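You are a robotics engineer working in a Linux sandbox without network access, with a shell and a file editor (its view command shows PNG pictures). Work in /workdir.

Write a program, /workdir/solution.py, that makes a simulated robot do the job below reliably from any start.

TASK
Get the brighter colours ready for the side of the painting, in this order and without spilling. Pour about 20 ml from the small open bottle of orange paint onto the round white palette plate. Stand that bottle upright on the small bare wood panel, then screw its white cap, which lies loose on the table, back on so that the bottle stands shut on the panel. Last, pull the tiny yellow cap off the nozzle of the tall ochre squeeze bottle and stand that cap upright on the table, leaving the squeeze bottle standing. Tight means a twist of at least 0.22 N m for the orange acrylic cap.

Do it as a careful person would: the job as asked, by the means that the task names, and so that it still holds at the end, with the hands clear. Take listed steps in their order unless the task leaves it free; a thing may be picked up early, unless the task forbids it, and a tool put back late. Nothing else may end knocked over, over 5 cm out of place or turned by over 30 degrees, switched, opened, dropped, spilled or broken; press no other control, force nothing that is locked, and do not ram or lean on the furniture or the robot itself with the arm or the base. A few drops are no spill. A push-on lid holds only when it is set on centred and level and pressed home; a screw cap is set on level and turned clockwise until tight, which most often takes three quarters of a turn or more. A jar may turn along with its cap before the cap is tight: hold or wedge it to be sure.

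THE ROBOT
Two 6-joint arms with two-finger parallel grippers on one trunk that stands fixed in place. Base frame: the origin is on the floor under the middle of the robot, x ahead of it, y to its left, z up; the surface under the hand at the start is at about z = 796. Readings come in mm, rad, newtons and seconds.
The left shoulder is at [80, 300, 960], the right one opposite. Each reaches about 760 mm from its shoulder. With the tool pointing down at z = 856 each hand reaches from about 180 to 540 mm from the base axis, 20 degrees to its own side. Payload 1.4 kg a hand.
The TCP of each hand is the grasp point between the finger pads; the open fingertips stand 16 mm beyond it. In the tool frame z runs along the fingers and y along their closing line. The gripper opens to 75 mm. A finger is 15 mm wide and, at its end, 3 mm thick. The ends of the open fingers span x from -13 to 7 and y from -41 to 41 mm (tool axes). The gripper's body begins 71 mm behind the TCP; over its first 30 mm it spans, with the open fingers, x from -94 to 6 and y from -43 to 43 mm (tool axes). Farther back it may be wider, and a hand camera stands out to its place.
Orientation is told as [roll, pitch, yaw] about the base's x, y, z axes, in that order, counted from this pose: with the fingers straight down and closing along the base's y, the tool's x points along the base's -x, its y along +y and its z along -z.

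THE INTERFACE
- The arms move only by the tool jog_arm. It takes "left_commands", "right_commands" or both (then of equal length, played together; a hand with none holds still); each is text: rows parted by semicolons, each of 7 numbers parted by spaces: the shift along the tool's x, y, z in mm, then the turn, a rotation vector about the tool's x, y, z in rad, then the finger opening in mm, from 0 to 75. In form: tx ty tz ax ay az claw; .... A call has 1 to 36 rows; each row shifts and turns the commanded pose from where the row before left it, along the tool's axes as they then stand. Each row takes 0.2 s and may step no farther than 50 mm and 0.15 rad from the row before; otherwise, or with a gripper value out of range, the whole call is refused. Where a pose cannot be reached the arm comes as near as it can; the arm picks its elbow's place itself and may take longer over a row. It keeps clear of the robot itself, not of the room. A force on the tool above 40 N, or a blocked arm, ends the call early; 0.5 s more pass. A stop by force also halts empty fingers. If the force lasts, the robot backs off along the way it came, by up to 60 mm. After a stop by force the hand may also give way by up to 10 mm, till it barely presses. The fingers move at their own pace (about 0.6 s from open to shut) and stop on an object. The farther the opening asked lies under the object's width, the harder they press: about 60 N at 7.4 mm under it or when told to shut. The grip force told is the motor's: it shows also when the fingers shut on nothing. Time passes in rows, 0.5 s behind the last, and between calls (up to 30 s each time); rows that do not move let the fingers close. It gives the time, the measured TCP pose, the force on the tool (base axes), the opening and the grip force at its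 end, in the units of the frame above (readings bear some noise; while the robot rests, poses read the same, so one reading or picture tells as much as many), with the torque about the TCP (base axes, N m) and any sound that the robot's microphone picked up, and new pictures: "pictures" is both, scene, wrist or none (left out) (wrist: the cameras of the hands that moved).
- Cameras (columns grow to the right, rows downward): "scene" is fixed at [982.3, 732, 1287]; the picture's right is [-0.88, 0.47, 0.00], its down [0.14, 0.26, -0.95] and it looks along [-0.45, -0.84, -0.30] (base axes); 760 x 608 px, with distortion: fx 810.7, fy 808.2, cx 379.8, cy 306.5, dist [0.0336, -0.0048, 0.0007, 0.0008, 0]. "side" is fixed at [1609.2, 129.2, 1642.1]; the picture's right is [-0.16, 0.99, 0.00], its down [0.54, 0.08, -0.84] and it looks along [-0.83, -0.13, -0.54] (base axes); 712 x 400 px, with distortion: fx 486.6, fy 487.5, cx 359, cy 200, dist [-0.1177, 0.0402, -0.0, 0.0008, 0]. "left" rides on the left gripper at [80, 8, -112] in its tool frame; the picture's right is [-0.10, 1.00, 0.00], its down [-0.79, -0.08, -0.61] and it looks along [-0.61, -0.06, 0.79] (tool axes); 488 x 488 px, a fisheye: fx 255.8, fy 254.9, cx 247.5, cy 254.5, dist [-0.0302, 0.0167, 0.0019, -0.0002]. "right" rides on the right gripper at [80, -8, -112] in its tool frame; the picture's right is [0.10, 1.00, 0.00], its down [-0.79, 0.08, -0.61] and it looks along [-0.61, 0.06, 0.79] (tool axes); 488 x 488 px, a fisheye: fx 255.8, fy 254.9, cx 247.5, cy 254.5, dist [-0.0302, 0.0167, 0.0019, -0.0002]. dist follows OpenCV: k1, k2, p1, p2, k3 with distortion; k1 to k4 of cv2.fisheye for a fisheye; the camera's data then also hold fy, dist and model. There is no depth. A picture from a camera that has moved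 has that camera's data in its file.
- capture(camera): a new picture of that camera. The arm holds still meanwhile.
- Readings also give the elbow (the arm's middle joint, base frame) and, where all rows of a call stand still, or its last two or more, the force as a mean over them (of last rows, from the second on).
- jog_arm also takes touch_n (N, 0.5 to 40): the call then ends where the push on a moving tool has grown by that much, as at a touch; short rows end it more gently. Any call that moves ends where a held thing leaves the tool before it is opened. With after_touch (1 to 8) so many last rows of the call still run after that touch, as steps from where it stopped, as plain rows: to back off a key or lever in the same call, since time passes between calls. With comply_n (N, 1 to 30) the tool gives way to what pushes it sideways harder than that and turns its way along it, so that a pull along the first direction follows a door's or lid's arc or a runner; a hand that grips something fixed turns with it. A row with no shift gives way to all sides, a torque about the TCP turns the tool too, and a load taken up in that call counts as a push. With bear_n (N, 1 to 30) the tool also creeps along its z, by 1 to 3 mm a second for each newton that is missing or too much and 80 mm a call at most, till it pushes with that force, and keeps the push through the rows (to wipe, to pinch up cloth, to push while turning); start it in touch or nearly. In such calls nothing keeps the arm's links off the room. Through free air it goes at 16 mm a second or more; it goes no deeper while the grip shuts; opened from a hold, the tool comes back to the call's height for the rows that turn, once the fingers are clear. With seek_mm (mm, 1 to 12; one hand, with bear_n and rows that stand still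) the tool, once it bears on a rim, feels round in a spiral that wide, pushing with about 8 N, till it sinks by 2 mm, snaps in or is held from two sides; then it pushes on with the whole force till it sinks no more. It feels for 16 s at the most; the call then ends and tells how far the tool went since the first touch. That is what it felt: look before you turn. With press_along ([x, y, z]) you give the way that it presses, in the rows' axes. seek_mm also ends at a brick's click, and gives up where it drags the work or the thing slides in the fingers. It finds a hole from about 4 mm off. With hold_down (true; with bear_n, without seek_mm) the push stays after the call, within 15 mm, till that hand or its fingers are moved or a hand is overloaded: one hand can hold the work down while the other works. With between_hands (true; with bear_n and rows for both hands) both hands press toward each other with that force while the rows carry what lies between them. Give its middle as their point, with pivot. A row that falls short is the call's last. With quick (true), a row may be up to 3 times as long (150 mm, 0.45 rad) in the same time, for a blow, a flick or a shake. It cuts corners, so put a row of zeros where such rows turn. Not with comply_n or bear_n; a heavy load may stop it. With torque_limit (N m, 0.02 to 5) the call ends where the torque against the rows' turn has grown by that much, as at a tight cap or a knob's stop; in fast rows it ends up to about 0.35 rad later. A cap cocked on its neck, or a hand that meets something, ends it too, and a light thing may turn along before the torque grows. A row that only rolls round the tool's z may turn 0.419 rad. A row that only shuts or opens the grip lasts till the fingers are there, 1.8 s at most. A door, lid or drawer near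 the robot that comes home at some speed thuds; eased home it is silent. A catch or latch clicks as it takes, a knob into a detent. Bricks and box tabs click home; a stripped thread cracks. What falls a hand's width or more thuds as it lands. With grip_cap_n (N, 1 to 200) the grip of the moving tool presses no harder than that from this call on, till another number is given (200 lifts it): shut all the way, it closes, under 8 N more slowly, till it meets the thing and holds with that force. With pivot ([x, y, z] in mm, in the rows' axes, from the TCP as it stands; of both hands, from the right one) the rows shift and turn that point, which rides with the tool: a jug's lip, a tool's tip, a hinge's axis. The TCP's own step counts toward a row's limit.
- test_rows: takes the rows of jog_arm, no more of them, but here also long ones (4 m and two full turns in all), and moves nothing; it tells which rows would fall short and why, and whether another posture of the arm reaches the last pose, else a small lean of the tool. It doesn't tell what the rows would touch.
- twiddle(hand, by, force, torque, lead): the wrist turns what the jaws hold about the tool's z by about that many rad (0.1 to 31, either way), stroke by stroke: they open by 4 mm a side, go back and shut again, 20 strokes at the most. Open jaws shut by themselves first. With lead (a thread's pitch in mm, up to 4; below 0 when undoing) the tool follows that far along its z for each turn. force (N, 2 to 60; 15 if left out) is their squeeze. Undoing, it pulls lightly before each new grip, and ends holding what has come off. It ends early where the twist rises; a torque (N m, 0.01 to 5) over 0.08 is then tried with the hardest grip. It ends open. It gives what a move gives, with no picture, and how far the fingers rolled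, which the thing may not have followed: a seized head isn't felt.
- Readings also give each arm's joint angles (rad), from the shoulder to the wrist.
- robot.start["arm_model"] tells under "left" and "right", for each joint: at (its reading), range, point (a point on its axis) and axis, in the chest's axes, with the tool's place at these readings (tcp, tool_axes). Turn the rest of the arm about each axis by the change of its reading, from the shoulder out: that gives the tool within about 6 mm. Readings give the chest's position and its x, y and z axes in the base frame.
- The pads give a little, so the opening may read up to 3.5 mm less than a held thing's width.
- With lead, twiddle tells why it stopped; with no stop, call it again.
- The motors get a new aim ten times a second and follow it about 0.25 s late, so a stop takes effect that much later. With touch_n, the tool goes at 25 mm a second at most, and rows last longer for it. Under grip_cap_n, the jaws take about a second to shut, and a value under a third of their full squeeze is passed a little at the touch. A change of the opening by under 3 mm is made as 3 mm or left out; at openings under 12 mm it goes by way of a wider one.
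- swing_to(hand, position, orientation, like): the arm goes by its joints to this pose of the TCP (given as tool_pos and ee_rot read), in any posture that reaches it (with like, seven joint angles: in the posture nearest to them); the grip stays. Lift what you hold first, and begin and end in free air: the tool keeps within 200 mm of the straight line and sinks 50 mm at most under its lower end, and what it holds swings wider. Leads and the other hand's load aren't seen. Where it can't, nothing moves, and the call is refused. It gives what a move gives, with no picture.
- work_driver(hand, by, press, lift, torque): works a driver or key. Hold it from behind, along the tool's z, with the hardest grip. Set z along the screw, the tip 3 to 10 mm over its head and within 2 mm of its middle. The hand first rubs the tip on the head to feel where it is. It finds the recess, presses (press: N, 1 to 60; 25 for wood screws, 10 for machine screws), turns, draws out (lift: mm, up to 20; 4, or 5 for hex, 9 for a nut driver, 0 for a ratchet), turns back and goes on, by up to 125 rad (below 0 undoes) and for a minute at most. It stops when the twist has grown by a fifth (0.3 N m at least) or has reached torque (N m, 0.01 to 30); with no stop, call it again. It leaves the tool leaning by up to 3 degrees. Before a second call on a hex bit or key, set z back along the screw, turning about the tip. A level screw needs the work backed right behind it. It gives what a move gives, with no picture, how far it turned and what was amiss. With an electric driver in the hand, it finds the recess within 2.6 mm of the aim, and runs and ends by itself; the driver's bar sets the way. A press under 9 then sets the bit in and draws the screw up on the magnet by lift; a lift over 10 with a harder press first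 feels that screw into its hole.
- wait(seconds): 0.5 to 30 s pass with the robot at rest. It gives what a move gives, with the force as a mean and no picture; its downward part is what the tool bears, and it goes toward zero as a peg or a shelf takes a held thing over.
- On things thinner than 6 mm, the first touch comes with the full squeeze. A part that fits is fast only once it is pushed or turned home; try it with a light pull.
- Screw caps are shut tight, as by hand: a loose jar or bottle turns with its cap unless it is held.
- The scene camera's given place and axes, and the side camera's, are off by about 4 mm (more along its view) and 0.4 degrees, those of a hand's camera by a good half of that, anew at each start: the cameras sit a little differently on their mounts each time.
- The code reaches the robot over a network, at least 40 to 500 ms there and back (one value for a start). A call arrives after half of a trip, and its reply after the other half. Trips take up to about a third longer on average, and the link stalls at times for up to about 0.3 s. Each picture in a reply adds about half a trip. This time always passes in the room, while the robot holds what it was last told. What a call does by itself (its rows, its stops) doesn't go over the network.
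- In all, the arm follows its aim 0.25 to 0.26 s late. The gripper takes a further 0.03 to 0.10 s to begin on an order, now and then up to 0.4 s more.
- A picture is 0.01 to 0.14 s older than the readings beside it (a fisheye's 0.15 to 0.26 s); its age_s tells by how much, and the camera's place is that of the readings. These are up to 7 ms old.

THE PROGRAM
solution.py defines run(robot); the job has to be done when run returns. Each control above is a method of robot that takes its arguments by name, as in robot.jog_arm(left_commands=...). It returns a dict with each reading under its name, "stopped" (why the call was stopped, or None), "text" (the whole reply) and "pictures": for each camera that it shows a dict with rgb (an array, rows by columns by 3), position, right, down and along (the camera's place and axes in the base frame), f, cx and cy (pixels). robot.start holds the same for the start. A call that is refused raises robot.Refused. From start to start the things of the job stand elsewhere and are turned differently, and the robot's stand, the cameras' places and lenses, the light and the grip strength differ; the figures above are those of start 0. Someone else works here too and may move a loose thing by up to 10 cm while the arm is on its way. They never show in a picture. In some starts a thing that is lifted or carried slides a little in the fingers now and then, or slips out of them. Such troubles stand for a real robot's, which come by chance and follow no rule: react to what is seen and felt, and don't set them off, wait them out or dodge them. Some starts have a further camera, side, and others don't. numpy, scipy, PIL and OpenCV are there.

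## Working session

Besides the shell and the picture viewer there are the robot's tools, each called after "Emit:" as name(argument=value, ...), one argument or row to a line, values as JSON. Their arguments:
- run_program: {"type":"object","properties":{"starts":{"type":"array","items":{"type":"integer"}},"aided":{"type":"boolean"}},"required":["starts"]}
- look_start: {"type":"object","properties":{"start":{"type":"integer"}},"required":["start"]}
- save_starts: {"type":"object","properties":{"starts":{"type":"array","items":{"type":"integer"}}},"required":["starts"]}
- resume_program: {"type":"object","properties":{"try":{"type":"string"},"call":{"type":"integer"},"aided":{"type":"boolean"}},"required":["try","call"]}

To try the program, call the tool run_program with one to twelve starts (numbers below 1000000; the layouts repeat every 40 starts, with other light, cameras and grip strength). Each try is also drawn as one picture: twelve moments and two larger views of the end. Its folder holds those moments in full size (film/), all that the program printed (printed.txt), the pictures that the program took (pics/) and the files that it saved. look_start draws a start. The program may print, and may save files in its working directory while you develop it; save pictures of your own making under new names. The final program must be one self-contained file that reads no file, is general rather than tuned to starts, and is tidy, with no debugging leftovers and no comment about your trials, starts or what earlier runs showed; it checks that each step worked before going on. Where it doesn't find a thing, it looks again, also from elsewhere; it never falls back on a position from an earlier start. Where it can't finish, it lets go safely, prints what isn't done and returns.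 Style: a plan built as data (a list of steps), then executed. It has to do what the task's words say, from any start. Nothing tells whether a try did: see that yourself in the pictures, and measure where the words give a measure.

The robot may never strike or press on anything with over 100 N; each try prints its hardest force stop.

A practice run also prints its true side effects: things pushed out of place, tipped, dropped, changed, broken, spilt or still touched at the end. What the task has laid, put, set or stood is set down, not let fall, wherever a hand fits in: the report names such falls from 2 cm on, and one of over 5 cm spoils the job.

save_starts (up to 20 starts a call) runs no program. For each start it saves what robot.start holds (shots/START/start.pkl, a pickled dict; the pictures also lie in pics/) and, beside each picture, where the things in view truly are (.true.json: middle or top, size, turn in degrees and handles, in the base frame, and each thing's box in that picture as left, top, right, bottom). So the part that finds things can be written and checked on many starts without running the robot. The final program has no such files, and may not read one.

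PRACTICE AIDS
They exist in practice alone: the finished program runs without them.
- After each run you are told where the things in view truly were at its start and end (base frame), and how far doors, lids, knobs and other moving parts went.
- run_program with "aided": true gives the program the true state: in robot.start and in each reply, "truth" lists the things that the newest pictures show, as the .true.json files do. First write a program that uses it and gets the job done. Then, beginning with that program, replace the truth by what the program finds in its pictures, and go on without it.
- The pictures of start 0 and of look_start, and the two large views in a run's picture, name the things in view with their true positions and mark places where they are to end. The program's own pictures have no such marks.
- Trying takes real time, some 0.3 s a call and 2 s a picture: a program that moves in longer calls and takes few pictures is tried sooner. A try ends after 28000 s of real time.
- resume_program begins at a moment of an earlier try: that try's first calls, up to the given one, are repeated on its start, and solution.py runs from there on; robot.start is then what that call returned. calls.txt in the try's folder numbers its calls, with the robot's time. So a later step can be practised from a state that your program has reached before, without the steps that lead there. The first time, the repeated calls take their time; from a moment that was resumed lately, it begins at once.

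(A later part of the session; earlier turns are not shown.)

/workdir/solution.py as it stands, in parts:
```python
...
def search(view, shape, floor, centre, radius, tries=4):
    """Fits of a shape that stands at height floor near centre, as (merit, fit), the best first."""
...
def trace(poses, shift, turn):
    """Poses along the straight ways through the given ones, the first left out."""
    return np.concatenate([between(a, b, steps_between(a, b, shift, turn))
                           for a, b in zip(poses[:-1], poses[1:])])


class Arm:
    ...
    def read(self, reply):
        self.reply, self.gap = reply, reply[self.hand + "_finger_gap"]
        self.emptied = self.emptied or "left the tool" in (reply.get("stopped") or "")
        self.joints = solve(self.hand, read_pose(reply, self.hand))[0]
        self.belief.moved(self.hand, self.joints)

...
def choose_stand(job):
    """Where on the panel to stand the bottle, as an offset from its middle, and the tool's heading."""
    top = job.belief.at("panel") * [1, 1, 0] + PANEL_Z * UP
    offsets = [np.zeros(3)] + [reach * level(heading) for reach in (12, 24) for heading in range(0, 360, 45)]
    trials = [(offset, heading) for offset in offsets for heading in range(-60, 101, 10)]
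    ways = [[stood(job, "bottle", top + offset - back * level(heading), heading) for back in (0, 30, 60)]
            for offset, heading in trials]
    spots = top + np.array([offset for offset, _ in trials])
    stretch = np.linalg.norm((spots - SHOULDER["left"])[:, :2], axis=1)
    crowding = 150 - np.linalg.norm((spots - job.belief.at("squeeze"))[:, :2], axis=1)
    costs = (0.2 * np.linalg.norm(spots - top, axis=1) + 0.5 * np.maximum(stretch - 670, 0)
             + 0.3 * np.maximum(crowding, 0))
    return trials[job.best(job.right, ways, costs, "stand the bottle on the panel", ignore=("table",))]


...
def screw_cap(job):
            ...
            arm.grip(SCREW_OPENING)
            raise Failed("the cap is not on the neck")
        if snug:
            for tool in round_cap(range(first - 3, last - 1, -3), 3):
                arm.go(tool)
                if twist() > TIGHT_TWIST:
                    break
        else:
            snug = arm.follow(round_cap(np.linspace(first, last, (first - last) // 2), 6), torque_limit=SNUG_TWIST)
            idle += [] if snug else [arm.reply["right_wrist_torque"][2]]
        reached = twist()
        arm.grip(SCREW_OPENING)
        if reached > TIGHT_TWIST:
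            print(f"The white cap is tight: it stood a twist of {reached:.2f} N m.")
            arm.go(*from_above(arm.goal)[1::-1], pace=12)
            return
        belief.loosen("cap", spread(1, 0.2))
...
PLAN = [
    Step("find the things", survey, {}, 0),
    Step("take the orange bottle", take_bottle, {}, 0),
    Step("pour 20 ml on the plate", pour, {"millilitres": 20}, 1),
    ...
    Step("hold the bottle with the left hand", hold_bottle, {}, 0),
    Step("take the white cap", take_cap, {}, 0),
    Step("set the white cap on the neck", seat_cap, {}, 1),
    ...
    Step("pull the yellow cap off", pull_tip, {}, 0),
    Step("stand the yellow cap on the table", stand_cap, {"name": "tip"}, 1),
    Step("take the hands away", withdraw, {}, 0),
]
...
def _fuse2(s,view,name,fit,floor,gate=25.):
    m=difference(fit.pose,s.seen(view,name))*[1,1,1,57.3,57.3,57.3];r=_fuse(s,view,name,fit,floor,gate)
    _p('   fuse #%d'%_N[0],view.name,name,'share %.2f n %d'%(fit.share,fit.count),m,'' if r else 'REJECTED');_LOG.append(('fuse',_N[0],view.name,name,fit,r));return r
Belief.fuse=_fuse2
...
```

```bash
cd /workdir && cp solution.py best_019.py && cat > sm.py <<'E'
"sm.py RUNPREFIX: one summary per run"
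import sys,glob,re
for d in sorted(glob.glob(f'/workdir/runs/{sys.argv[1]}*/trace.txt')):
    t=open(d).read();parts=re.split(r'^== ',t,flags=re.M)[1:];o=[]
    for p in parts:
        title=p.split(' call')[0];L=p.split('\n');sends=[l for l in L if l.startswith(' #')]
        k={'find the':'sv','take the orange':'tb','pour':'po','stand the bottle':'sb','hold':'hb','take the white':'tc','set the':'seat','screw':'scr','let go':'lg','pull':'pt','stand the yellow':'st','take the hands':'w'}
        s=[v for a,v in k.items() if title.startswith(a)][0]+str(len(sends))
        rej=[l.split()[3][:3] for l in L if 'REJECTED' in l and ' room ' not in l and 'scene' not in l and 'side' not in l]
        no=[l.split()[3][:3] for l in L if l.startswith('   notice') and (' right ' in l or ' left ' in l)] if not s.startswith('sv') else []
        puts=[l.split()[1][:3] for l in L if l.startswith('   put') and '{}' in l] if s[:2] not in('sv',) else []
        if s[:2] in('sb','sc','st'): puts=puts[1:]
        if rej: s+=' R:'+','.join(rej)
        if no: s+=' N:'+','.join(no)
        if puts: s+=' P:'+','.join(puts)
        if s[:2]=='po':
            v=[l.split() for l in L if l.startswith('   paint')];s+=' ['+' '.join(x[1] for x in v if x[1]!='0' and x[1]!='0.0')+' @'+(v[-2][3] if len(v)>1 else '')+']'
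        if s[:4]=='seat': s+=' seek'*p.count('seek_mm')
        if s[:3]=='scr':
            s+=' str%d'%p.count("'grip_cap_n': 50")+' Mz'+str([round(float(re.search(r'M \[[^]]*, ([-\d.]+)\]',l).group(1)),1) for l in sends if 'torque_limit' in l or float(re.search(r'M \[[^]]*, ([-\d.]+)\]',l).group(1))>.28][-7:]).replace(' ','')
        if 'stopped in' in p and s[:3]!='scr': s+=' STOP'
        if 'FAILED' in p: s+=' FAILED'
        o.append(s)
    print(d.split('/')[-2][4:],' | '.join(o))
E
python3 sm.py 019
```

```text
start11 sv4 R:squ,squ,pan,squ,rol,rol,rol | tb7 | po19 N:pla [0.2 3.5 6.8 10.8 14.6 17.6 20.2 @79.6] | sb9 N:pan,pan P:pan,bot | hb5 | tc9 | seat15 seek STOP | scr37 str7 Mz[0.3,0.3,0.4,0.4,0.4,0.6,0.9] | lg3 | pt10 | st12 | w2
start13 sv4 R:rol | tb5 | po25 N:pla [1.4 6.3 10.0 13.8 16.8 18.9 @86.0] | sb7 N:pan | hb5 | tc8 | seat12 seek STOP | scr45 str10 Mz[0.1,0.1,-0.1,0.4,0.4,0.4,0.7] | lg3 N:bot | pt11 N:squ | st10 | w2
start14 sv4 R:rol,rol | tb5 | po23 N:pla [0.8 4.2 7.6 11.6 15.4 18.1 @84.5] | sb10 N:pan | hb11 | tc6 | seat15 seek STOP | scr26 str6 Mz[0.1,0.1,0.1,0.1,0.2,1.0] | lg3 | pt9 | st9 | w2
start17 sv4 R:rol,rol,pai,rol,rol,rol | tb5 | po23 [1.8 4.0 7.3 10.7 14.8 17.6 @86.6] | sb7 N:pan | hb7 | tc6 | seat10 | scr33 str7 Mz[0.1,0.1,0.1,0.1,0.1,0.4,1.2] | lg3 | pt10 | st10 | w2
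start5 sv4 R:bot,bot,squ,pla,pla,pla,pla,rol,rol | tb10 | po25 N:pla [0.3 3.1 6.5 11.0 14.8 18.7 21.5 @86.4] | sb8 N:pan P:bot | hb24 R:lef | tc5 | seat14 seek STOP | scr52 str10 Mz[0.1,0.1,0.0,0.5,0.4,0.6,1.0] | lg3 | pt15 | st9 | w2
start8 sv4 | tb11 | po20 N:pla [0.3 3.4 6.3 9.6 14.0 17.7 20.9 @81.6] | sb7 N:pan | hb11 | tc11 | seat15 seek STOP | scr26 str6 Mz[0.1,0.1,0.1,0.1,0.6,0.8] | lg3 | pt10 | st8 | w2
```

```bash
cd /workdir && for s in 11 14; do sed -n '/== set the white/,/== screw/p' runs/019_start$s/trace.txt | grep -v " room \|scene" | cut -c1-170 | sed 's/cmd-q \[[^]]*\]//; s/ M \[[^]]*\]//; s/gap [0-9.]* //' ; done | head -90
```

```text
== set the white cap on the neck call 100
   route [[478.0, -276.0, 996.0], [480.0, -205.0, 996.0]]
 #102 r t 162.3 tcp [ 477.3 -221.1  993. ]  F [-8.6, -0.2, -3.4]   off [ 2.4 16.   2.9 -0.4 -0.
 #103 r t 163.8 tcp [ 479.  -221.   993.9]  F [-3.9, -0.7, -1.1]   off [ 0.7 15.9  2.1 -0.4  0.2  8
   fuse #104 right cap share 1.00 n 51 [-0.  -4.8  0.4  2.3 -0.1  0. ] 
   fuse #104 right bottle share 0.92 n 115 [-4.8 -1.6  0.7  1.3  0.6  0. ] 
 #105 r t 165.8 tcp [ 478.3 -220.2  970.7]  F [5.2, -0.6, 0.6]   off [ 0.3 15.7  2.6 -0.4  0.1  8.7]
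   fuse #106 right cap share 1.00 n 55 [ 0.4 -2.3 -2.5  1.2  1.1  0. ] 
   fuse #106 right bottle share 0.76 n 93 [-0.5 -0.8  0.7  1.6  0.1  0. ] 
 #107 r t 167.8 tcp [ 478.5 -218.2  968.1]  F [6.0, -0.1, 0.8]   off [-0.5 14.7  1.1 -0.4  0.1  8.5]
   fuse #108 right cap share 1.00 n 53 [-0.1 -0.8 -1.1  0.9  1.3  0. ] 
   fuse #108 right bottle share 0.74 n 91 [-0.  -0.9  0.1  1.2  0.2  0. ] 
 #109 r t 169.7 tcp [ 477.7 -207.7  968.4]  F [-5.6, -0.3, -1.7]   off [ 0.3  4.5 -0.3 -0.4  0.2  3. 
 #110 r t 171.2 tcp [ 479.7 -204.8  968.6]  F [-0.8, 0.0, 0.3]   off [-1.7  1.5 -0.5 -0.1  0.3  0.8]
 #111 r t 172.7 tcp [ 478.  -203.6  968.3]  F [-3.6, -0.9, -1.2]   off [-0.   0.4 -0.2 -0.   0.1
 #112 r t 174.5 tcp [ 479.1 -206.3  962.4]  F [5.3, -0.4, 5.4]   off [ -1.1   3.1 -11.3  -0.6   1.5   
   fuse #113 right cap share 1.00 n 55 [-0.2  0.5 -0.2  1.  -0.4  0. ] 
 #114 r t 176.4 tcp [ 477.8 -209.2  972.7]  F [-5.1, 1.0, -2.3]   off [ 0.3  5.9 -2.6 -0.8  0.6  3.8]
   fuse #115 right cap share 0.98 n 54 [ 0.8 -3.4  0.9  0.4 -0.7  0. ] 
   fuse #115 right bottle share 0.82 n 101 [-1.2 -1.4 -1.5  1.1  0.7  0. ] 
 #116 r t 178.3 tcp [ 477.7 -207.5  965.6]  F [-5.3, 0.0, -1.3]   off [-0.1  4.4  2.5  0.2 -0.4  1.5]
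 #117 r t 179.7 tcp [ 478.  -204.   965.7]  F [-3.3, -1.1, -1.2]   off [-0.4  0.9  2.4  0.2  0. 
 #118 r t 181.2 tcp [ 476.9 -202.9  966.3]  F [-3.6, -0.9, -1.8]   off [ 0.7 -0.2  1.8  0.2 -0.  
 #119 r t 182.7 tcp [ 477.2 -203.5  967.6]  F [-4.0, -0.9, -1.6]   off [0.4 0.4 0.5 0.1 0.1 0.1]
 #120 r t 184.5 tcp [ 478.6 -205.6  963.1]  F [5.6, 0.1, 5.4]   off [ -1.    2.5 -12.   -1.    1.1   2
 #121 r t 189.4 tcp [ 476.5 -204.6  953.9]  F [0.2, -0.5, 0.6] {'bear_n': 5, 'seek_mm': 4, 'press_along': [0
   fuse #122 right cap share 0.98 n 55 [-0.4  1.4 -0.4 -0.6  0.5  0. ] 
-- err bottle [-1, -2, -1] squeeze [-1, -3, 3] plate [-1, -3, 7] panel [1, -4, -1] pail [-2, -8, 1] roll [7, -7, 0] cap [-1, -2, -1] | 44s l[-0.1  0.1  0.  -0.2  0.1  2. 
== screw the white cap tight call 122
== set the white cap on the neck call 101
   route [[458.0, -277.0, 996.0], [455.0, -206.0, 996.0]]
 #103 r t 153.4 tcp [ 453.5 -217.   995.5]  F [4.9, 0.5, 2.2]   off [ 1.9 11.2  0.8 -0.3 -0.2  5.6]
 #104 r t 154.8 tcp [ 455.2 -216.3  995.3]  F [0.2, -0.5, 0.6]   off [ 0.2 10.5  1.  -0.2  0.2  5.6]
   fuse #105 right cap share 1.00 n 52 [ 0.5 -3.1  1.2  0.2 -0.   0. ] 
   fuse #105 right bottle share 0.97 n 121 [-2.6 -4.7  3.7  1.3  0.1  0. ] 
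 #106 r t 156.6 tcp [ 454.2 -216.8  970.6]  F [5.0, -0.3, 1.7]   off [ 0.  10.8  2.2 -0.1 -0.1  5.8]
   fuse #107 right cap share 1.00 n 52 [ 0.3 -2.9  0.8 -0.1  0.1  0. ] 
   fuse #107 right bottle share 0.90 n 111 [ 0.4 -3.6  0.4  1.9 -0.   0. ] 
 #108 r t 158.4 tcp [ 453.8 -215.8  965.4]  F [3.1, -0.9, 1.3]   off [ 0.4  9.9  1.3  0.1 -0.   5.6]
   fuse #109 right cap share 1.00 n 53 [ 0.3 -2.   0.6 -0.3 -0.4  0. ] 
   fuse #109 right bottle share 0.80 n 100 [ 0.5 -3.1  2.1  0.9 -0.3  0. ] 
 #110 r t 160.2 tcp [ 453.8 -210.8  963.9]  F [-4.3, -0.6, -1.1]   off [ 0.4  5.1  0.8 -0.5 -0.   2.6
 #111 r t 161.6 tcp [ 454.7 -207.   964.6]  F [-5.3, 0.3, -1.8]   off [-0.5  1.3  0.  -0.5 -0.1  0.6]
 #112 r t 163.1 tcp [ 455.8 -206.4  965.5]  F [-8.1, -0.6, -2.8]   off [-1.6  0.7 -0.8 -0.1  0.   0.2]
 #113 r t 164.4 tcp [ 455.6 -205.4  965.6]  F [3.2, -1.6, 2.4]   off [-1.4 -0.3 -0.9 -0.1  0.1  0.1]
 #114 r t 166.2 tcp [ 455.  -207.1  960.6]  F [5.1, -0.7, 6.6]   off [ -0.9   1.4 -12.9  -0.8   0.9   1
   fuse #115 right cap share 0.98 n 52 [-0.2  1.2 -0.4  0.3  0.5  0. ] 
 #116 r t 168.0 tcp [ 453.  -208.6  968.3]  F [-2.8, 0.6, -2.3]   off [ 1.3  2.7 -1.5 -0.7  0.   2.5]
   fuse #117 right cap share 0.96 n 50 [ 0.3 -1.9  0.6  0.2 -0.3 -0. ] 
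   fuse #117 right bottle share 0.90 n 111 [-0.2 -2.4  1.5  1.6  0.1  0. ] 
 #118 r t 169.8 tcp [ 453.9 -208.8  965.6]  F [-3.2, 0.2, 0.7]   off [ 0.2  3.  -1.   0.3  0.1  1.4]
 #119 r t 171.2 tcp [ 454.2 -208.5  962.2]  F [-5.2, -0.2, -1.0]   off [-0.   2.7  2.4  0.2 -0.2  0.5
 #120 r t 172.6 tcp [ 454.8 -205.1  964.3]  F [-5.1, -0.9, -1.6]   off [-0.6 -0.7  0.3  0.1  0.1 -0.2
 #121 r t 174.4 tcp [ 456.  -206.4  960.4]  F [7.0, -1.4, 6.5]   off [ -1.9   0.6 -12.7  -1.3   1.    1
 #122 r t 185.8 tcp [ 452.7 -205.9  951.4]  F [0.3, -0.3, 1.0] {'bear_n': 5, 'seek_mm': 4, 'press_along': [0
   fuse #123 right cap share 1.00 n 52 [ 0.2  0.1 -0.  -0.9  1.1  0. ] 
-- err bottle [3, 1, -1] squeeze [2, 1, 4] plate [3, 3, 8] panel [3, 0, 1] pail [2, -2, 2] roll [13, -4, 0] cap [3, 1, 0] | 63s l[ 0.  -0.1  0.1 -0.   1.6 -1.1] r[ 0.4 -0
== screw the white cap tight call 123
```

```bash
cd /workdir && wc -l src/*.py && cat src/40_belief.py
```

```text
  116 src/00_head.py
   83 src/10_kin.py
  191 src/20_view.py
  230 src/30_shapes.py
  270 src/40_belief.py
  195 src/50_arm.py
  144 src/60_job.py
  242 src/70_bottle.py
  208 src/80_caps.py
   72 src/90_run.py
 1751 total


# ---------------------------------------------------------------- what is known

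# floor: the height that the shape stands at; proof: the evidence needed to count it as found;
# bulk: upright cylinders (radius, top above the table) that the arms keep clear of.
Kind = namedtuple("Kind", "shape floor proof bulk")
THINGS = {
    "bottle": Kind(BOTTLE, PAINTING_Z, 0.6, [(24, 110), (15, 142)]),
    "squeeze": Kind(SQUEEZE, TABLE_Z, 0.6, [(32, 155), (15, 180), (6, 211)]),
    "plate": Kind(PLATE, TABLE_Z + 26, 0.6, [(122, 33)]),
    "panel": Kind(PANEL, TABLE_Z, 0.65, []),
    "pail": Kind(PAIL, TABLE_Z, 0.6, [(92, 210)]),
    "roll": Kind(ROLL, TABLE_Z, 0.9, [(58, 280)]),
    "cap": Kind(CAP, TABLE_Z, 0.8, [(15, 16)]),
    "tip": Kind(TIP, TABLE_Z, 0.8, [(5, 11)]),
}
WORK_MIDDLE, WORK_RADIUS = (600, -200), 480
NEAR_RADIUS = 170       # how far round its last place a thing is sought first
JOINT_OFFSETS = np.radians([0.45, 0.9, 0.5, 1.3, 1.3, 2.9])
FLANGE_OFFSET, WOBBLE = spread(4.5, 1), spread(2, 0.5)


class Belief:
    """A Kalman filter whose state is made of named parts of six numbers each."""

    def __init__(self):
        self.slots, self.state, self.cov = {}, np.zeros(0), np.zeros((0, 0))
        self.base, self.holder, self.joints, self.watchers = {}, {}, {}, {}
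        for hand in HANDS:
            self.restart(hand + " joints", JOINT_OFFSETS)
            self.restart(hand + " flange", FLANGE_OFFSET)
            self.restart(hand + " wobble", WOBBLE)
            self.restart(hand + " camera", spread(2.5, 0.3))
        for camera in ("scene", "side"):
            self.restart(camera + " camera", spread([4, 4, 8], 0.4))

    def restart(self, name, sigma):
        if name not in self.slots:
            self.slots[name] = slice(len(self.state), len(self.state) + 6)
            self.state, self.cov = np.pad(self.state, (0, 6)), np.pad(self.cov, (0, 6))
        slot = self.slots[name]
        self.state[slot] = self.cov[slot] = self.cov[:, slot] = 0
        self.loosen(name, sigma)

    def loosen(self, name, sigma):
        self.cov[self.slots[name], self.slots[name]] += np.diag(np.square(sigma))

    def part(self, name):
        return self.state[self.slots[name]]

    def doubt(self, name):
        """The standard deviation of a thing's position along its least certain direction."""
        slot = self.slots[name]
        return np.sqrt(np.linalg.eigvalsh(self.cov[slot, slot][:3, :3]).max())

    def moved(self, hand, joints):
        """Take in new joint readings: what was learnt of the wobble fades with the way gone."""
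        kept = np.exp(-np.linalg.norm(joints - self.joints.get(hand, joints)) / 0.8)
        slot = self.slots[hand + " wobble"]
        self.state[slot] *= kept
        self.cov[slot] *= kept
        self.cov[:, slot] *= kept
        self.loosen(hand + " wobble", WOBBLE * np.sqrt(1 - kept ** 2))
        self.joints[hand] = joints

    def slant(self, hand):
        """How the hand sits on its arm: a lasting offset, and a wobble that changes with posture."""
        return nudge(pose(), self.part(hand + " flange") + self.part(hand + " wobble"))

    def tool(self, hand):
        """The true pose of a hand's TCP."""
        return forward(hand, self.joints[hand] + self.part(hand + " joints")) @ self.slant(hand)

    def readings_for(self, hand, tools):
        """The joint readings at which the TCP truly has these poses, and their margins."""
        joints, margin = solve(hand, tools @ inverse(self.slant(hand)))
        joints = joints - self.part(hand + " joints")
        return joints, np.minimum(margin + 0.05, np.minimum(joints - JOINT_LOW, JOINT_HIGH - joints).min(-1))

    def camera(self, view):
        mounted = view.told @ nudge(pose(), self.part(view.name + " camera"))
        if view.name not in HANDS:
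            return mounted
        return self.tool(view.name) @ inverse(forward(view.name, self.joints[view.name])) @ mounted

    def put(self, name, place, sigma, holder=None):
        """Start a thing anew at a pose, standing free or riding with a hand."""
        self.base[name] = inverse(self.tool(holder)) @ place if holder else place
        self.holder[name], self.watchers[name] = holder, set()
        self.restart(name, sigma)

    def in_hand(self, name):
        return nudge(self.base[name], self.part(name))

    def place(self, name):
        if name == "room":
            return pose()
        if name in HANDS:
            return self.tool(name)
        holder = self.holder[name]
        return self.tool(holder) @ self.in_hand(name) if holder else self.in_hand(name)

    def at(self, name):
        return self.place(name)[:3, 3]

    def slopes(self, function, names):
        """A function of the state, and its derivatives by the parts with these names."""
        value = function()
        jacobian = np.zeros((len(value), len(self.state)))
        for part, slot in self.slots.items():
            if part.split()[0] in names:
                for k in range(slot.start, slot.stop):
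                    self.state[k] += 1e-4
                    jacobian[:, k] = (function() - value) / 1e-4
                    self.state[k] -= 1e-4
        return value, jacobian

    def seen(self, view, name):
        """The pose that a thing should seem to have, given the pose that the view assumes."""
        return view.pose @ inverse(self.camera(view)) @ self.place(name)

    def expect(self, view, name):
        """That pose, and the standard deviations of its six numbers."""
        guess = self.seen(view, name)
        _, jacobian = self.slopes(lambda: difference(self.seen(view, name), guess),
                                  (view.name, name, self.holder.get(name)))
        return guess, np.sqrt(np.diag(jacobian @ self.cov @ jacobian.T))

    def fuse(self, view, name, fit, floor, gate=25.0):
        """Take in a fit unless it contradicts what is known; floor adds to its covariance."""
        miss, jacobian = self.slopes(lambda: difference(self.seen(view, name), fit.pose),
                                     (view.name, name, self.holder.get(name)))
        weight = inverse(jacobian @ self.cov @ jacobian.T + inverse(fit.information) + floor)
        if miss @ weight @ miss > gate:
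            return False
        if view.name not in HANDS:
            if view.name in self.watchers[name]:      # a fixed camera only repeats its errors
                return True
            self.watchers[name].add(view.name)
        gain = self.cov @ jacobian.T @ weight
        self.state -= gain @ miss
        self.cov -= gain @ jacobian @ self.cov
        self.cov = (self.cov + self.cov.T) / 2
        view.pose = self.camera(view)
        return True


def fit_floor(view, fit, shape):
    """The covariance that an outline fit has on top of its own."""
    sight = fit.pose[:3, 3] - view.eye
    pixel = np.linalg.norm(sight) / view.focal[0]
    floor = np.diag(spread(0.2 + 0.3 * pixel, 1.5) ** 2)
    floor[:3, :3] += np.outer(sight, sight) * (0.004 + 0.35 * pixel / shape.radius) ** 2
    return floor


Sighting = namedtuple("Sighting", "view weight fit cov")


def agreeing(sightings, first):
    """The weightiest sighting of each view that may be of the same thing as the first."""
    chosen = {id(first.view): first}
    for other in sorted(sightings, key=lambda sighting: -sighting.weight):
        gap = other.fit.pose[:3, 3] - first.fit.pose[:3, 3]
        if gap @ np.linalg.solve(other.cov + first.cov, gap) < 9:
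            chosen.setdefault(id(other.view), other)
    return list(chosen.values())


def mean_place(sightings, kind):
    """The pose of a standing thing that suits its sightings best."""
    weights = [inverse(one.cov) * one.weight for one in sightings]
    middle = np.linalg.solve(sum(weights), sum(w @ one.fit.pose[:3, 3] for w, one in zip(weights, sightings)))
    axes = max(sightings, key=lambda one: one.weight).fit.pose[:3, :3]
    return pose([*middle[:2], kind.floor + kind.shape.height / 2], rot(UP * np.arctan2(axes[1, 0], axes[0, 0])))


class Sight:
    """Turns pictures into knowledge."""

    def __init__(self, belief):
        self.belief, self.sure = belief, set()
        self.sightings = {name: [] for name in THINGS}

    def forget(self, name):
        self.sure.discard(name)
        self.sightings[name].clear()

    def plain_view(self, name, picture, opening=None):
        """A view with the best known pose, and without the camera's own hand."""
        view = View(name, picture)
        view.pose = self.belief.camera(view)
        if name in HANDS:
            for points in Fingers(opening).hulls(self.belief.tool(name)):
                view.hide(points)
        return view

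    def open_view(self, name, picture, opening=None):
        """A view whose pose, for a hand's camera, is first refined by the fingers and the room."""
        belief, view = self.belief, self.plain_view(name, picture, opening)
        if name not in HANDS:
            return view
        if opening > OPEN - 1:
            guess, sigma = belief.expect(view, name)
            fit = fit_outline(view, Fingers(opening), guess, spread(4, 0.3), 2 + 1.5 * sigma[:3].max())
            if fit and fit.share > 0.8:
                belief.fuse(view, name, fit, np.diag(spread(0.6, 1) ** 2))
        span = min(2 + 3 * np.degrees(belief.expect(view, "room")[1][3:].max()), 11)
        fit = fit_room(view, span)
        if fit and fit.count >= 7.5 * span:     # the wider the search, the more lines must agree
            belief.fuse(view, "room", fit, np.diag(spread(1, 0.35) ** 2), 16)
        return view

    def shaded(self, view, name, rim=2):
        """The view without the parts where other known things stand in front of a thing."""
        belief, view = self.belief, copy(view)
        view.clear, view.pose = view.clear.copy(), belief.camera(view)
        for other in self.sure & {"bottle", "squeeze"} - {name}:
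            nearer = (np.linalg.norm(belief.at(other)[:2] - view.eye[:2]) + 15
                      < np.linalg.norm(belief.at(name)[:2] - view.eye[:2]))
            if nearer or name in ("panel", "plate"):
                view.hide(THINGS[other].shape.hull(belief.place(other)), rim)
        return view

    def track(self, view, name, start=None):
        """Fit a thing where it is thought to be, or from a start nearby; tell whether it is there."""
        shape, view = THINGS[name].shape, self.shaded(view, name)
        guess, sigma = self.belief.expect(view, name)
        pixel = np.linalg.norm(guess[:3, 3] - view.eye) / view.focal[0]
        reach = np.clip(1.5 + sigma[:3].max() / pixel, 2, 8)
        if start is not None:
            guess, reach = pose(start, guess[:3, :3]), 3
        fit = fit_outline(view, shape, guess, 3 * sigma + spread(2, 1), reach)
        return bool(fit and fit.share >= 0.65 and self.belief.fuse(view, name, fit, fit_floor(view, fit, shape)))

    def gather(self, view, name):
        """Search a view for a thing; give the sightings, of all views so far, that agree best."""
        kind, sightings = THINGS[name], self.sightings[name]
        view.pose = self.belief.camera(view)
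        sightings[:] = [one for one in sightings if np.linalg.norm(one.view.eye - view.eye) > 30]
        region = (self.belief.at(name), NEAR_RADIUS) if name in self.sure else (WORK_MIDDLE, WORK_RADIUS)
        for merit, fit in search(view, kind.shape, kind.floor, *region):
            sight = fit.pose[:3, 3] - view.eye
            if merit > 0.9 and abs(fit.pose[2, 3] - kind.floor - kind.shape.height / 2) < 30:
                cov = np.outer(sight, sight) * 0.04 ** 2 + np.eye(3) * (4 + 0.01 * np.linalg.norm(sight)) ** 2
                sightings.append(Sighting(view, merit - 0.9, fit, cov))
        groups = [agreeing(sightings, sighting) for sighting in sightings]
        return max(groups, key=lambda group: sum(one.weight for one in group), default=[])

    def notice(self, view, name):
        """Find a standing thing where it was, else elsewhere; tell whether the view shows it."""
        kind, known = THINGS[name], name in self.sure
        found = known and self.track(view, name)
        if not found:
            group = self.gather(view, name)
            own = [one.fit.pose[:3, 3] for one in group if one.view is view]
            if known and own and self.track(view, name, own[0]):
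                found = True
            else:
                found = bool(own) and sum(one.weight for one in group) >= kind.proof
                if found or group and not known:
                    self.belief.put(name, mean_place(group, kind),
                                    spread([20, 20, 2], [2, 2, 5] if name == "plate" else [0.2, 0.2, 5]))
                if found:
                    self.sure.add(name)
                    self.track(view, name, own[0])
        if found:
            self.sightings[name].clear()
        return found
```

```bash
cd /workdir && cat src/50_arm.py src/60_job.py
```

```text
# ---------------------------------------------------------------- moving an arm

FRICTION = np.radians([0.18, 0.09, 0.07, 0.17, 0.2, 0.25])   # how far a joint trails its command,
FRICTION_GAIN = np.radians([0, 0.95, 1, 1.6, 0, 0]) / 1e3    # and how much more for each mm of lever
FRICTION_ONSET = 0.003                                       # rad of way in which that builds up
STIFFNESS = np.array([80, 80, 50, 10, 10, 10]) * 1e3         # N mm for each rad
BIAS_RANGE = 60.0                                            # mm of way for which a correction holds
LOAD_POINT = pose([30, 0, 8])
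ROW_SHIFT, ROW_TURN, CALL_ROWS = 45.0, 0.14, 36


def steps_between(a, b, shift, turn):
    change = difference(b, a)
    return max(1, int(np.ceil(max(np.linalg.norm(change[:3]) / shift, np.linalg.norm(change[3:]) / turn))))


def trace(poses, shift, turn):
    """Poses along the straight ways through the given ones, the first left out."""
    return np.concatenate([between(a, b, steps_between(a, b, shift, turn))
                           for a, b in zip(poses[:-1], poses[1:])])


class Arm:
    """One soft arm: brings its TCP to true poses by making up for friction, load and offsets."""

    def __init__(self, robot, hand, belief):
        self.robot, self.hand, self.belief = robot, hand, belief
        self.opening, self.load, self.emptied = OPEN, 0.0, False
        self.read(robot.start)
        self.rest_here()

    def read(self, reply):
        self.reply, self.gap = reply, reply[self.hand + "_finger_gap"]
        self.emptied = self.emptied or "left the tool" in (reply.get("stopped") or "")
        self.joints = solve(self.hand, read_pose(reply, self.hand))[0]
        self.belief.moved(self.hand, self.joints)

    def rest_here(self):
        """Take the present pose for the commanded one, as the robot does after a stop."""
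        self.command, self.goal, self.aimed = forward(self.hand, self.joints), self.tool, self.joints
        self.drag, self.bias = np.zeros(6), np.zeros(6)

    @property
    def tool(self):
        return self.belief.tool(self.hand)

    def lead(self, joints, load):
        """By how much the joints' commands must lead them, against friction and a load."""
        heights = (forward(self.hand, joints + 1e-4 * np.eye(7, 6)) @ LOAD_POINT)[:, 2, 3]
        levers = (heights[:6] - heights[6]) / 1e-4
        return (FRICTION + FRICTION_GAIN * np.abs(levers)) * self.drag + load * levers / STIFFNESS

    def send(self, commands, rest=1, **options):
        """Command these poses, then rest for some rows; return why the arm stopped, or None."""
        commands = trace([self.command, *commands], ROW_SHIFT, ROW_TURN)
        commands = list(commands) + [commands[-1]] * rest
        for first in range(0, len(commands), CALL_ROWS):
            rows = []
            for command in commands[first:first + CALL_ROWS]:
                step = difference(inverse(self.command) @ command, pose())
                rows.append(" ".join(f"{value:.5f}" for value in [*step, self.opening]))
                self.command = command
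            self.read(self.robot.jog_arm(**{self.hand + "_commands": "; ".join(rows)}, **options))
            if self.reply["stopped"]:
                self.rest_here()
                return self.reply["stopped"]
        return None

    def follow(self, tools, load=None, **options):
        """Go through true poses, one a row, while the load in newtons changes to a new one."""
        load, commands = self.load if load is None else load, []
        for tool, weight in zip(tools, np.linspace(self.load, load, len(tools) + 1)[1:]):
            self.bias *= np.exp(-np.linalg.norm(difference(tool, self.goal)[:3]) / BIAS_RANGE)
            joints = self.belief.readings_for(self.hand, nudge(tool, self.bias))[0]
            self.drag = np.clip(self.drag + (joints - self.aimed) / FRICTION_ONSET, -1, 1)
            self.goal, self.aimed = tool, joints
            commands.append(forward(self.hand, joints + self.lead(joints, weight)))
        self.load = load
        return self.send(commands if len(commands) > 2 else between(self.command, commands[-1], 3), **options)

    def go(self, *goals, pace=25.0, **options):
        """Go straight to each goal in turn, by pace mm a row."""
        stopped = self.follow(trace([self.goal, *goals], pace, pace / 250), **options)
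        if stopped:
            raise Failed(f"the {self.hand} arm was stopped: {stopped}")

    def off(self, goal):
        """How far the TCP is from a goal, in mm, with each degree of turn counted as one."""
        change = difference(goal, self.tool)
        return max(np.linalg.norm(change[:3]), np.degrees(np.linalg.norm(change[3:])))

    def settle(self, goal, within=1.2, tries=4):
        """Work off the rest of the error, in free air."""
        for _ in range(tries):
            if self.off(goal) > within:
                self.bias += 0.7 * difference(self.goal, self.tool)
                self.go(goal, pace=10)

    def seek(self):
        """Feel round for a way down. That leaves the command unknown, so push on till a stop resets it."""
        down = -self.command[2, :3]
        stopped = self.send([self.command], rest=4, bear_n=5, seek_mm=4, press_along=down.tolist())
        for _ in range(3):
            stopped = stopped or self.send(between(self.command, shifted(self.command, -12 * UP), 4), touch_n=1)

    def grip(self, opening, force=200):
        self.opening = opening
        self.send([self.command], rest=4, grip_cap_n=force)
        self.emptied = False


# ---------------------------------------------------------------- keeping clear

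class Space:
    """Measures the room round an arm and finds ways through it."""

    def __init__(self, belief, arms):
        self.belief, self.arms = belief, arms
        self.random = np.random.default_rng(0)

    def spheres(self, hand, tools, joints, opening):
        """Spheres round an arm, its hand and what that carries."""
        belief, own = self.belief, [hand_spheres(opening)]
        for name in belief.base:
            if belief.holder[name] == hand:
                shape = THINGS[name].shape
                reach = max(shape.height / 2 - 0.8 * shape.radius, 0)
                centres = carry(belief.in_hand(name), np.linspace(-reach, reach, 5)[:, None] * UP)
                own.append(np.column_stack([centres, np.full(5, shape.radius)]))
        own = np.vstack(own)
        centres = tools[..., None, :3, 3] + own[:, :3] @ np.swapaxes(tools[..., :3, :3], -1, -2)
        own = np.concatenate([centres, 0 * centres[..., :1] + own[:, 3:]], -1)
        return np.concatenate([arm_spheres(hand, joints), own], -2)

    def room(self, hand, tools, opening=None, ignore=()):
        """At each tool pose: the least clearance, and the rad left to the nearest joint limit."""
        belief = self.belief
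        joints, margin = belief.readings_for(hand, tools)
        spheres = self.spheres(hand, tools, joints + belief.part(hand + " joints"),
                               opening or self.arms[hand].gap)
        centres, radii = spheres[..., :3], spheres[..., 3]
        gaps = np.full(radii.shape, 200.0) if "table" in ignore else centres[..., 2] - PANEL_Z
        for name in belief.base:
            if name not in ignore and not belief.holder[name]:
                away = np.linalg.norm(centres[..., :2] - belief.at(name)[:2], axis=-1)
                for radius, top in THINGS[name].bulk:
                    out = away - radius - min(belief.doubt(name), 20)
                    up = centres[..., 2] - TABLE_Z - top
                    gaps = np.minimum(gaps, np.where((out > 0) & (up > 0), np.hypot(out, up), np.maximum(out, up)))
        for other, arm in self.arms.items():
            if other != hand and other not in ignore:
                for *centre, radius in self.spheres(other, arm.tool, solve(other, arm.tool)[0], arm.gap):
                    gaps = np.minimum(gaps, np.linalg.norm(centres - centre, axis=-1) - radius)
        gaps[..., 3:] = np.minimum(gaps[..., 3:], np.maximum(centres[..., 3:, 0] - 130, centres[..., 3:, 2] - 1050))
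        return (gaps - radii).min(-1), margin

    def route(self, hand, goal, ignore=(), wanted=30.0):
        """Poses to go through to a goal. A load keeps the lean that it has at the two ends."""
        start = self.arms[hand].tool
        ends = np.array([start, goal])
        room, margin = self.room(hand, ends, ignore=ignore)
        at_ends, least_margin = np.minimum(room, wanted) - 3, min(margin.min() - 0.02, 0.06)

        def spare(ways):
            """For each straight way, by how much its clearance exceeds what it has to have."""
            tools = np.array([between(a, b, 16) for a, b in ways])
            gone = np.linalg.norm(tools[:, :, None, :3, 3] - ends[:, :3, 3], axis=-1)
            needed = np.minimum((at_ends + 0.2 * np.maximum(gone - 15, 0)).min(-1), wanted)
            room, margin = self.room(hand, tools, ignore=ignore)
            return np.minimum(room - needed, 400 * (margin - least_margin)).min(1)

        options = [(spare([ends])[0], [])]
        if options[0][0] < 0:
            vias = between(start, goal, 11)[self.random.integers(0, 11, 500)]
            vias[:, :3, 3] += self.random.normal([-20, 0, 60], [80, 70, 60], (500, 3))
            vias[:, :3, :3] = rot(self.random.normal(0, 0.3, (500, 1)) * UP) @ vias[:, :3, :3]
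            room, margin = self.room(hand, vias, ignore=ignore)
            vias = vias[(room > wanted) & (margin > 0.1)]
            length = np.linalg.norm(vias[:, None, :3, 3] - ends[:, :3, 3], axis=-1).sum(1)
            vias = vias[np.argsort(length)[:90]]
            if len(vias):
                out, home = spare([(start, via) for via in vias]), spare([(via, goal) for via in vias])
                options += [(min(out[k], home[k]), [via]) for k, via in enumerate(vias)]
                if max(option[0] for option in options) < 0:
                    pairs = [(i, k) for i in np.argsort(-np.minimum(out, 0), kind="stable")[:10]
                             for k in np.argsort(-np.minimum(home, 0), kind="stable")[:10]]
                    across = spare([vias[[i, k]] for i, k in pairs])
                    options += [(min(out[i], middle, home[k]), [vias[i], vias[k]])
                                for (i, k), middle in zip(pairs, across)]
        excess, vias = max(options, key=lambda option: min(option[0], 0))
        if excess < -0.7 * wanted:
            raise Failed(f"no clear way for the {hand} arm")
        return [*vias, goal]


# ---------------------------------------------------------------- the robot at work

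# Poses from which the right hand's camera overlooks the table: position, heading, dip.
LOOKOUTS = [((400, -270, 1080), 0, 60), ((420, -130, 1060), -25, 50), ((440, -340, 1060), 15, 72),
            ((470, -170, 1080), -50, 55), ((380, -100, 1080), 20, 60), ((520, -180, 1100), -20, 45),
            ((350, -200, 1100), -30, 70)]


class Job:
    """The robot, what it knows, and the moves and looks that all steps share."""

    def __init__(self, robot):
        self.robot, self.belief = robot, Belief()
        self.sight = Sight(self.belief)
        self.arms = {hand: Arm(robot, hand, self.belief) for hand in HANDS}
        self.left, self.right = self.arms["left"], self.arms["right"]
        self.space = Space(self.belief, self.arms)
        self.fixed = [name for name in ("scene", "side") if name in robot.start["pictures"]]
        self.homes = {hand: shifted(arm.tool, 130 * UP) for hand, arm in self.arms.items()}
        self.poured, self.free_spot = 0.0, None

    def look(self, camera):
        picture = self.robot.capture(camera=camera)["pictures"][camera]
        return self.sight.open_view(camera, picture, self.arms[camera].gap if camera in HANDS else None)

    def carried(self):
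        return [name for name, holder in self.belief.holder.items() if holder]

    def standing(self, *names):
        return [name for name in names if not self.belief.holder.get(name)]

    def travel(self, arm, goal, ignore=(), pace=25.0):
        """Go to a goal round all things, after a look whether the bottles stand where they did."""
        view = self.look("scene")
        for name in self.standing("bottle", "squeeze"):
            self.sight.notice(view, name)
        arm.go(*self.space.route(arm.hand, goal, ignore), pace=pace)

    def lookouts(self):
        """Go to each free lookout in turn and give the view from there."""
        for position, heading, dip in LOOKOUTS:
            tool = pose(position, aim(heading, dip))
            room, margin = self.space.room("right", tool)
            if room > 35 and margin > 0.1:
                self.travel(self.right, tool)
                yield self.look("right")

    def is_there(self, name, position):
        """Whether one of the cameras sees a thing at about this position."""
        seen = any(self.sight.notice(self.look(camera), name) for camera in ["right", *self.fixed])
        return seen and np.linalg.norm(self.belief.at(name) - position) < 15

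    def find(self, name, hand="right"):
        """Make sure where a thing is: near its last place from here, else anywhere from the lookouts."""
        for camera in dict.fromkeys([hand, "right", *self.fixed]):
            if name in self.sight.sure and self.sight.notice(self.look(camera), name):
                return
        self.sight.forget(name)
        if not any(self.sight.notice(view, name) for view in self.lookouts()):
            raise Failed(f"the {name} was not found")

    def merits(self, arm, ways, enough=40, **rules):
        """For ways (lists of tool poses): their room up to enough, and more for a bent elbow."""
        joints, margin = self.belief.readings_for(arm.hand, ways)
        margin, elbow = margin.min(1), joints[..., 2].min(1)
        room, reached = margin * 400 - 100, margin > 0
        if reached.any():
            room[reached] = np.minimum(self.space.room(arm.hand, ways[reached], **rules)[0].min(1),
                                       400 * (margin[reached] - 0.03))
        ease = 10 * np.minimum(margin, 0.4) + 30 * np.minimum(elbow, 1.1)
        return np.minimum(room, enough) + 0.05 * np.minimum(room, 100) + ease

    def best(self, arm, ways, costs, purpose, enough=40, **rules):
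        """The index of the way with most merit after its cost."""
        index = np.argmax(self.merits(arm, np.array(ways), enough, **rules) - costs)
        room, margin = self.space.room(arm.hand, np.array(ways[index]), **rules)
        if room.min() < -3 or margin.min() < 0:
            raise Failed(f"there is no room to {purpose}")
        return index

    def approach(self, arm, name, way, within):
        """Go along the three poses that way() gives for a thing, with a look at each.

        If the thing is gone from its place, back out and return False.
        """
        passed = []
        for stage, (tolerance, leeway) in enumerate(((12, 40), (5, 20), (within, 10))):
            if stage:
                arm.go(way()[stage], pace=12)
            for _ in range(4):
                before = self.belief.at(name)
                there = self.sight.notice(self.look(arm.hand), name)
                if not there or np.linalg.norm(self.belief.at(name) - before) > leeway:
                    if passed:
                        arm.go(*passed[::-1], pace=12)
                    return False
                if arm.off(way()[stage]) < tolerance:
                    break
                arm.settle(way()[stage], 0.8 * tolerance)
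            passed.append(arm.tool)
        return True

    def holds(self, name):
        return not self.right.emptied and abs(self.right.gap + 1 - 2 * THINGS[name].shape.radius) < 3.5

    def check_hold(self, name):
        """See how a carried thing now sits in the right hand; give the view."""
        if not self.holds(name):
            raise Failed(f"the {name} slipped out of the fingers")
        view = self.look("right")
        for sigma in (spread(0.5, 0.5), spread([4, 0.5, 4], [1, 5, 1]), spread([8, 0.5, 8], [2, 12, 2])):
            self.belief.loosen(name, sigma)
            if self.sight.track(view, name):
                break
        return view

    def release(self, arm, name, floor, opening):
        """Open the fingers round a thing that stands at height floor."""
        arm.grip(opening, 20)
        middle = self.belief.at(name) * [1, 1, 0] + (floor + THINGS[name].shape.height / 2) * UP
        self.belief.put(name, pose(middle), spread([4, 4, 1.5], 0.3))


def survey(job):
    """Find all things, and calibrate the right arm on the way."""
    names = [name for name in THINGS if name != "tip"]
    views = [job.sight.open_view(camera, job.robot.start["pictures"][camera], OPEN)
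             for camera in [*job.fixed, *HANDS]]
    for view in views:
        if view.name != "left":
            for name in names:
                if view.name == "right" or name != "cap":
                    job.sight.notice(view, name)
    job.right.go(shifted(job.right.tool, 90 * UP - 20 * level(0)))
    for count, view in enumerate(job.lookouts(), 1):
        for name in names:
            job.sight.notice(view, name)
        if count >= 3 and job.sight.sure >= set(names):
            break
    missing = {"bottle", "squeeze", "plate", "panel", "cap"} - job.sight.sure
    if missing:
        raise Failed("not found: " + ", ".join(sorted(missing)))
```

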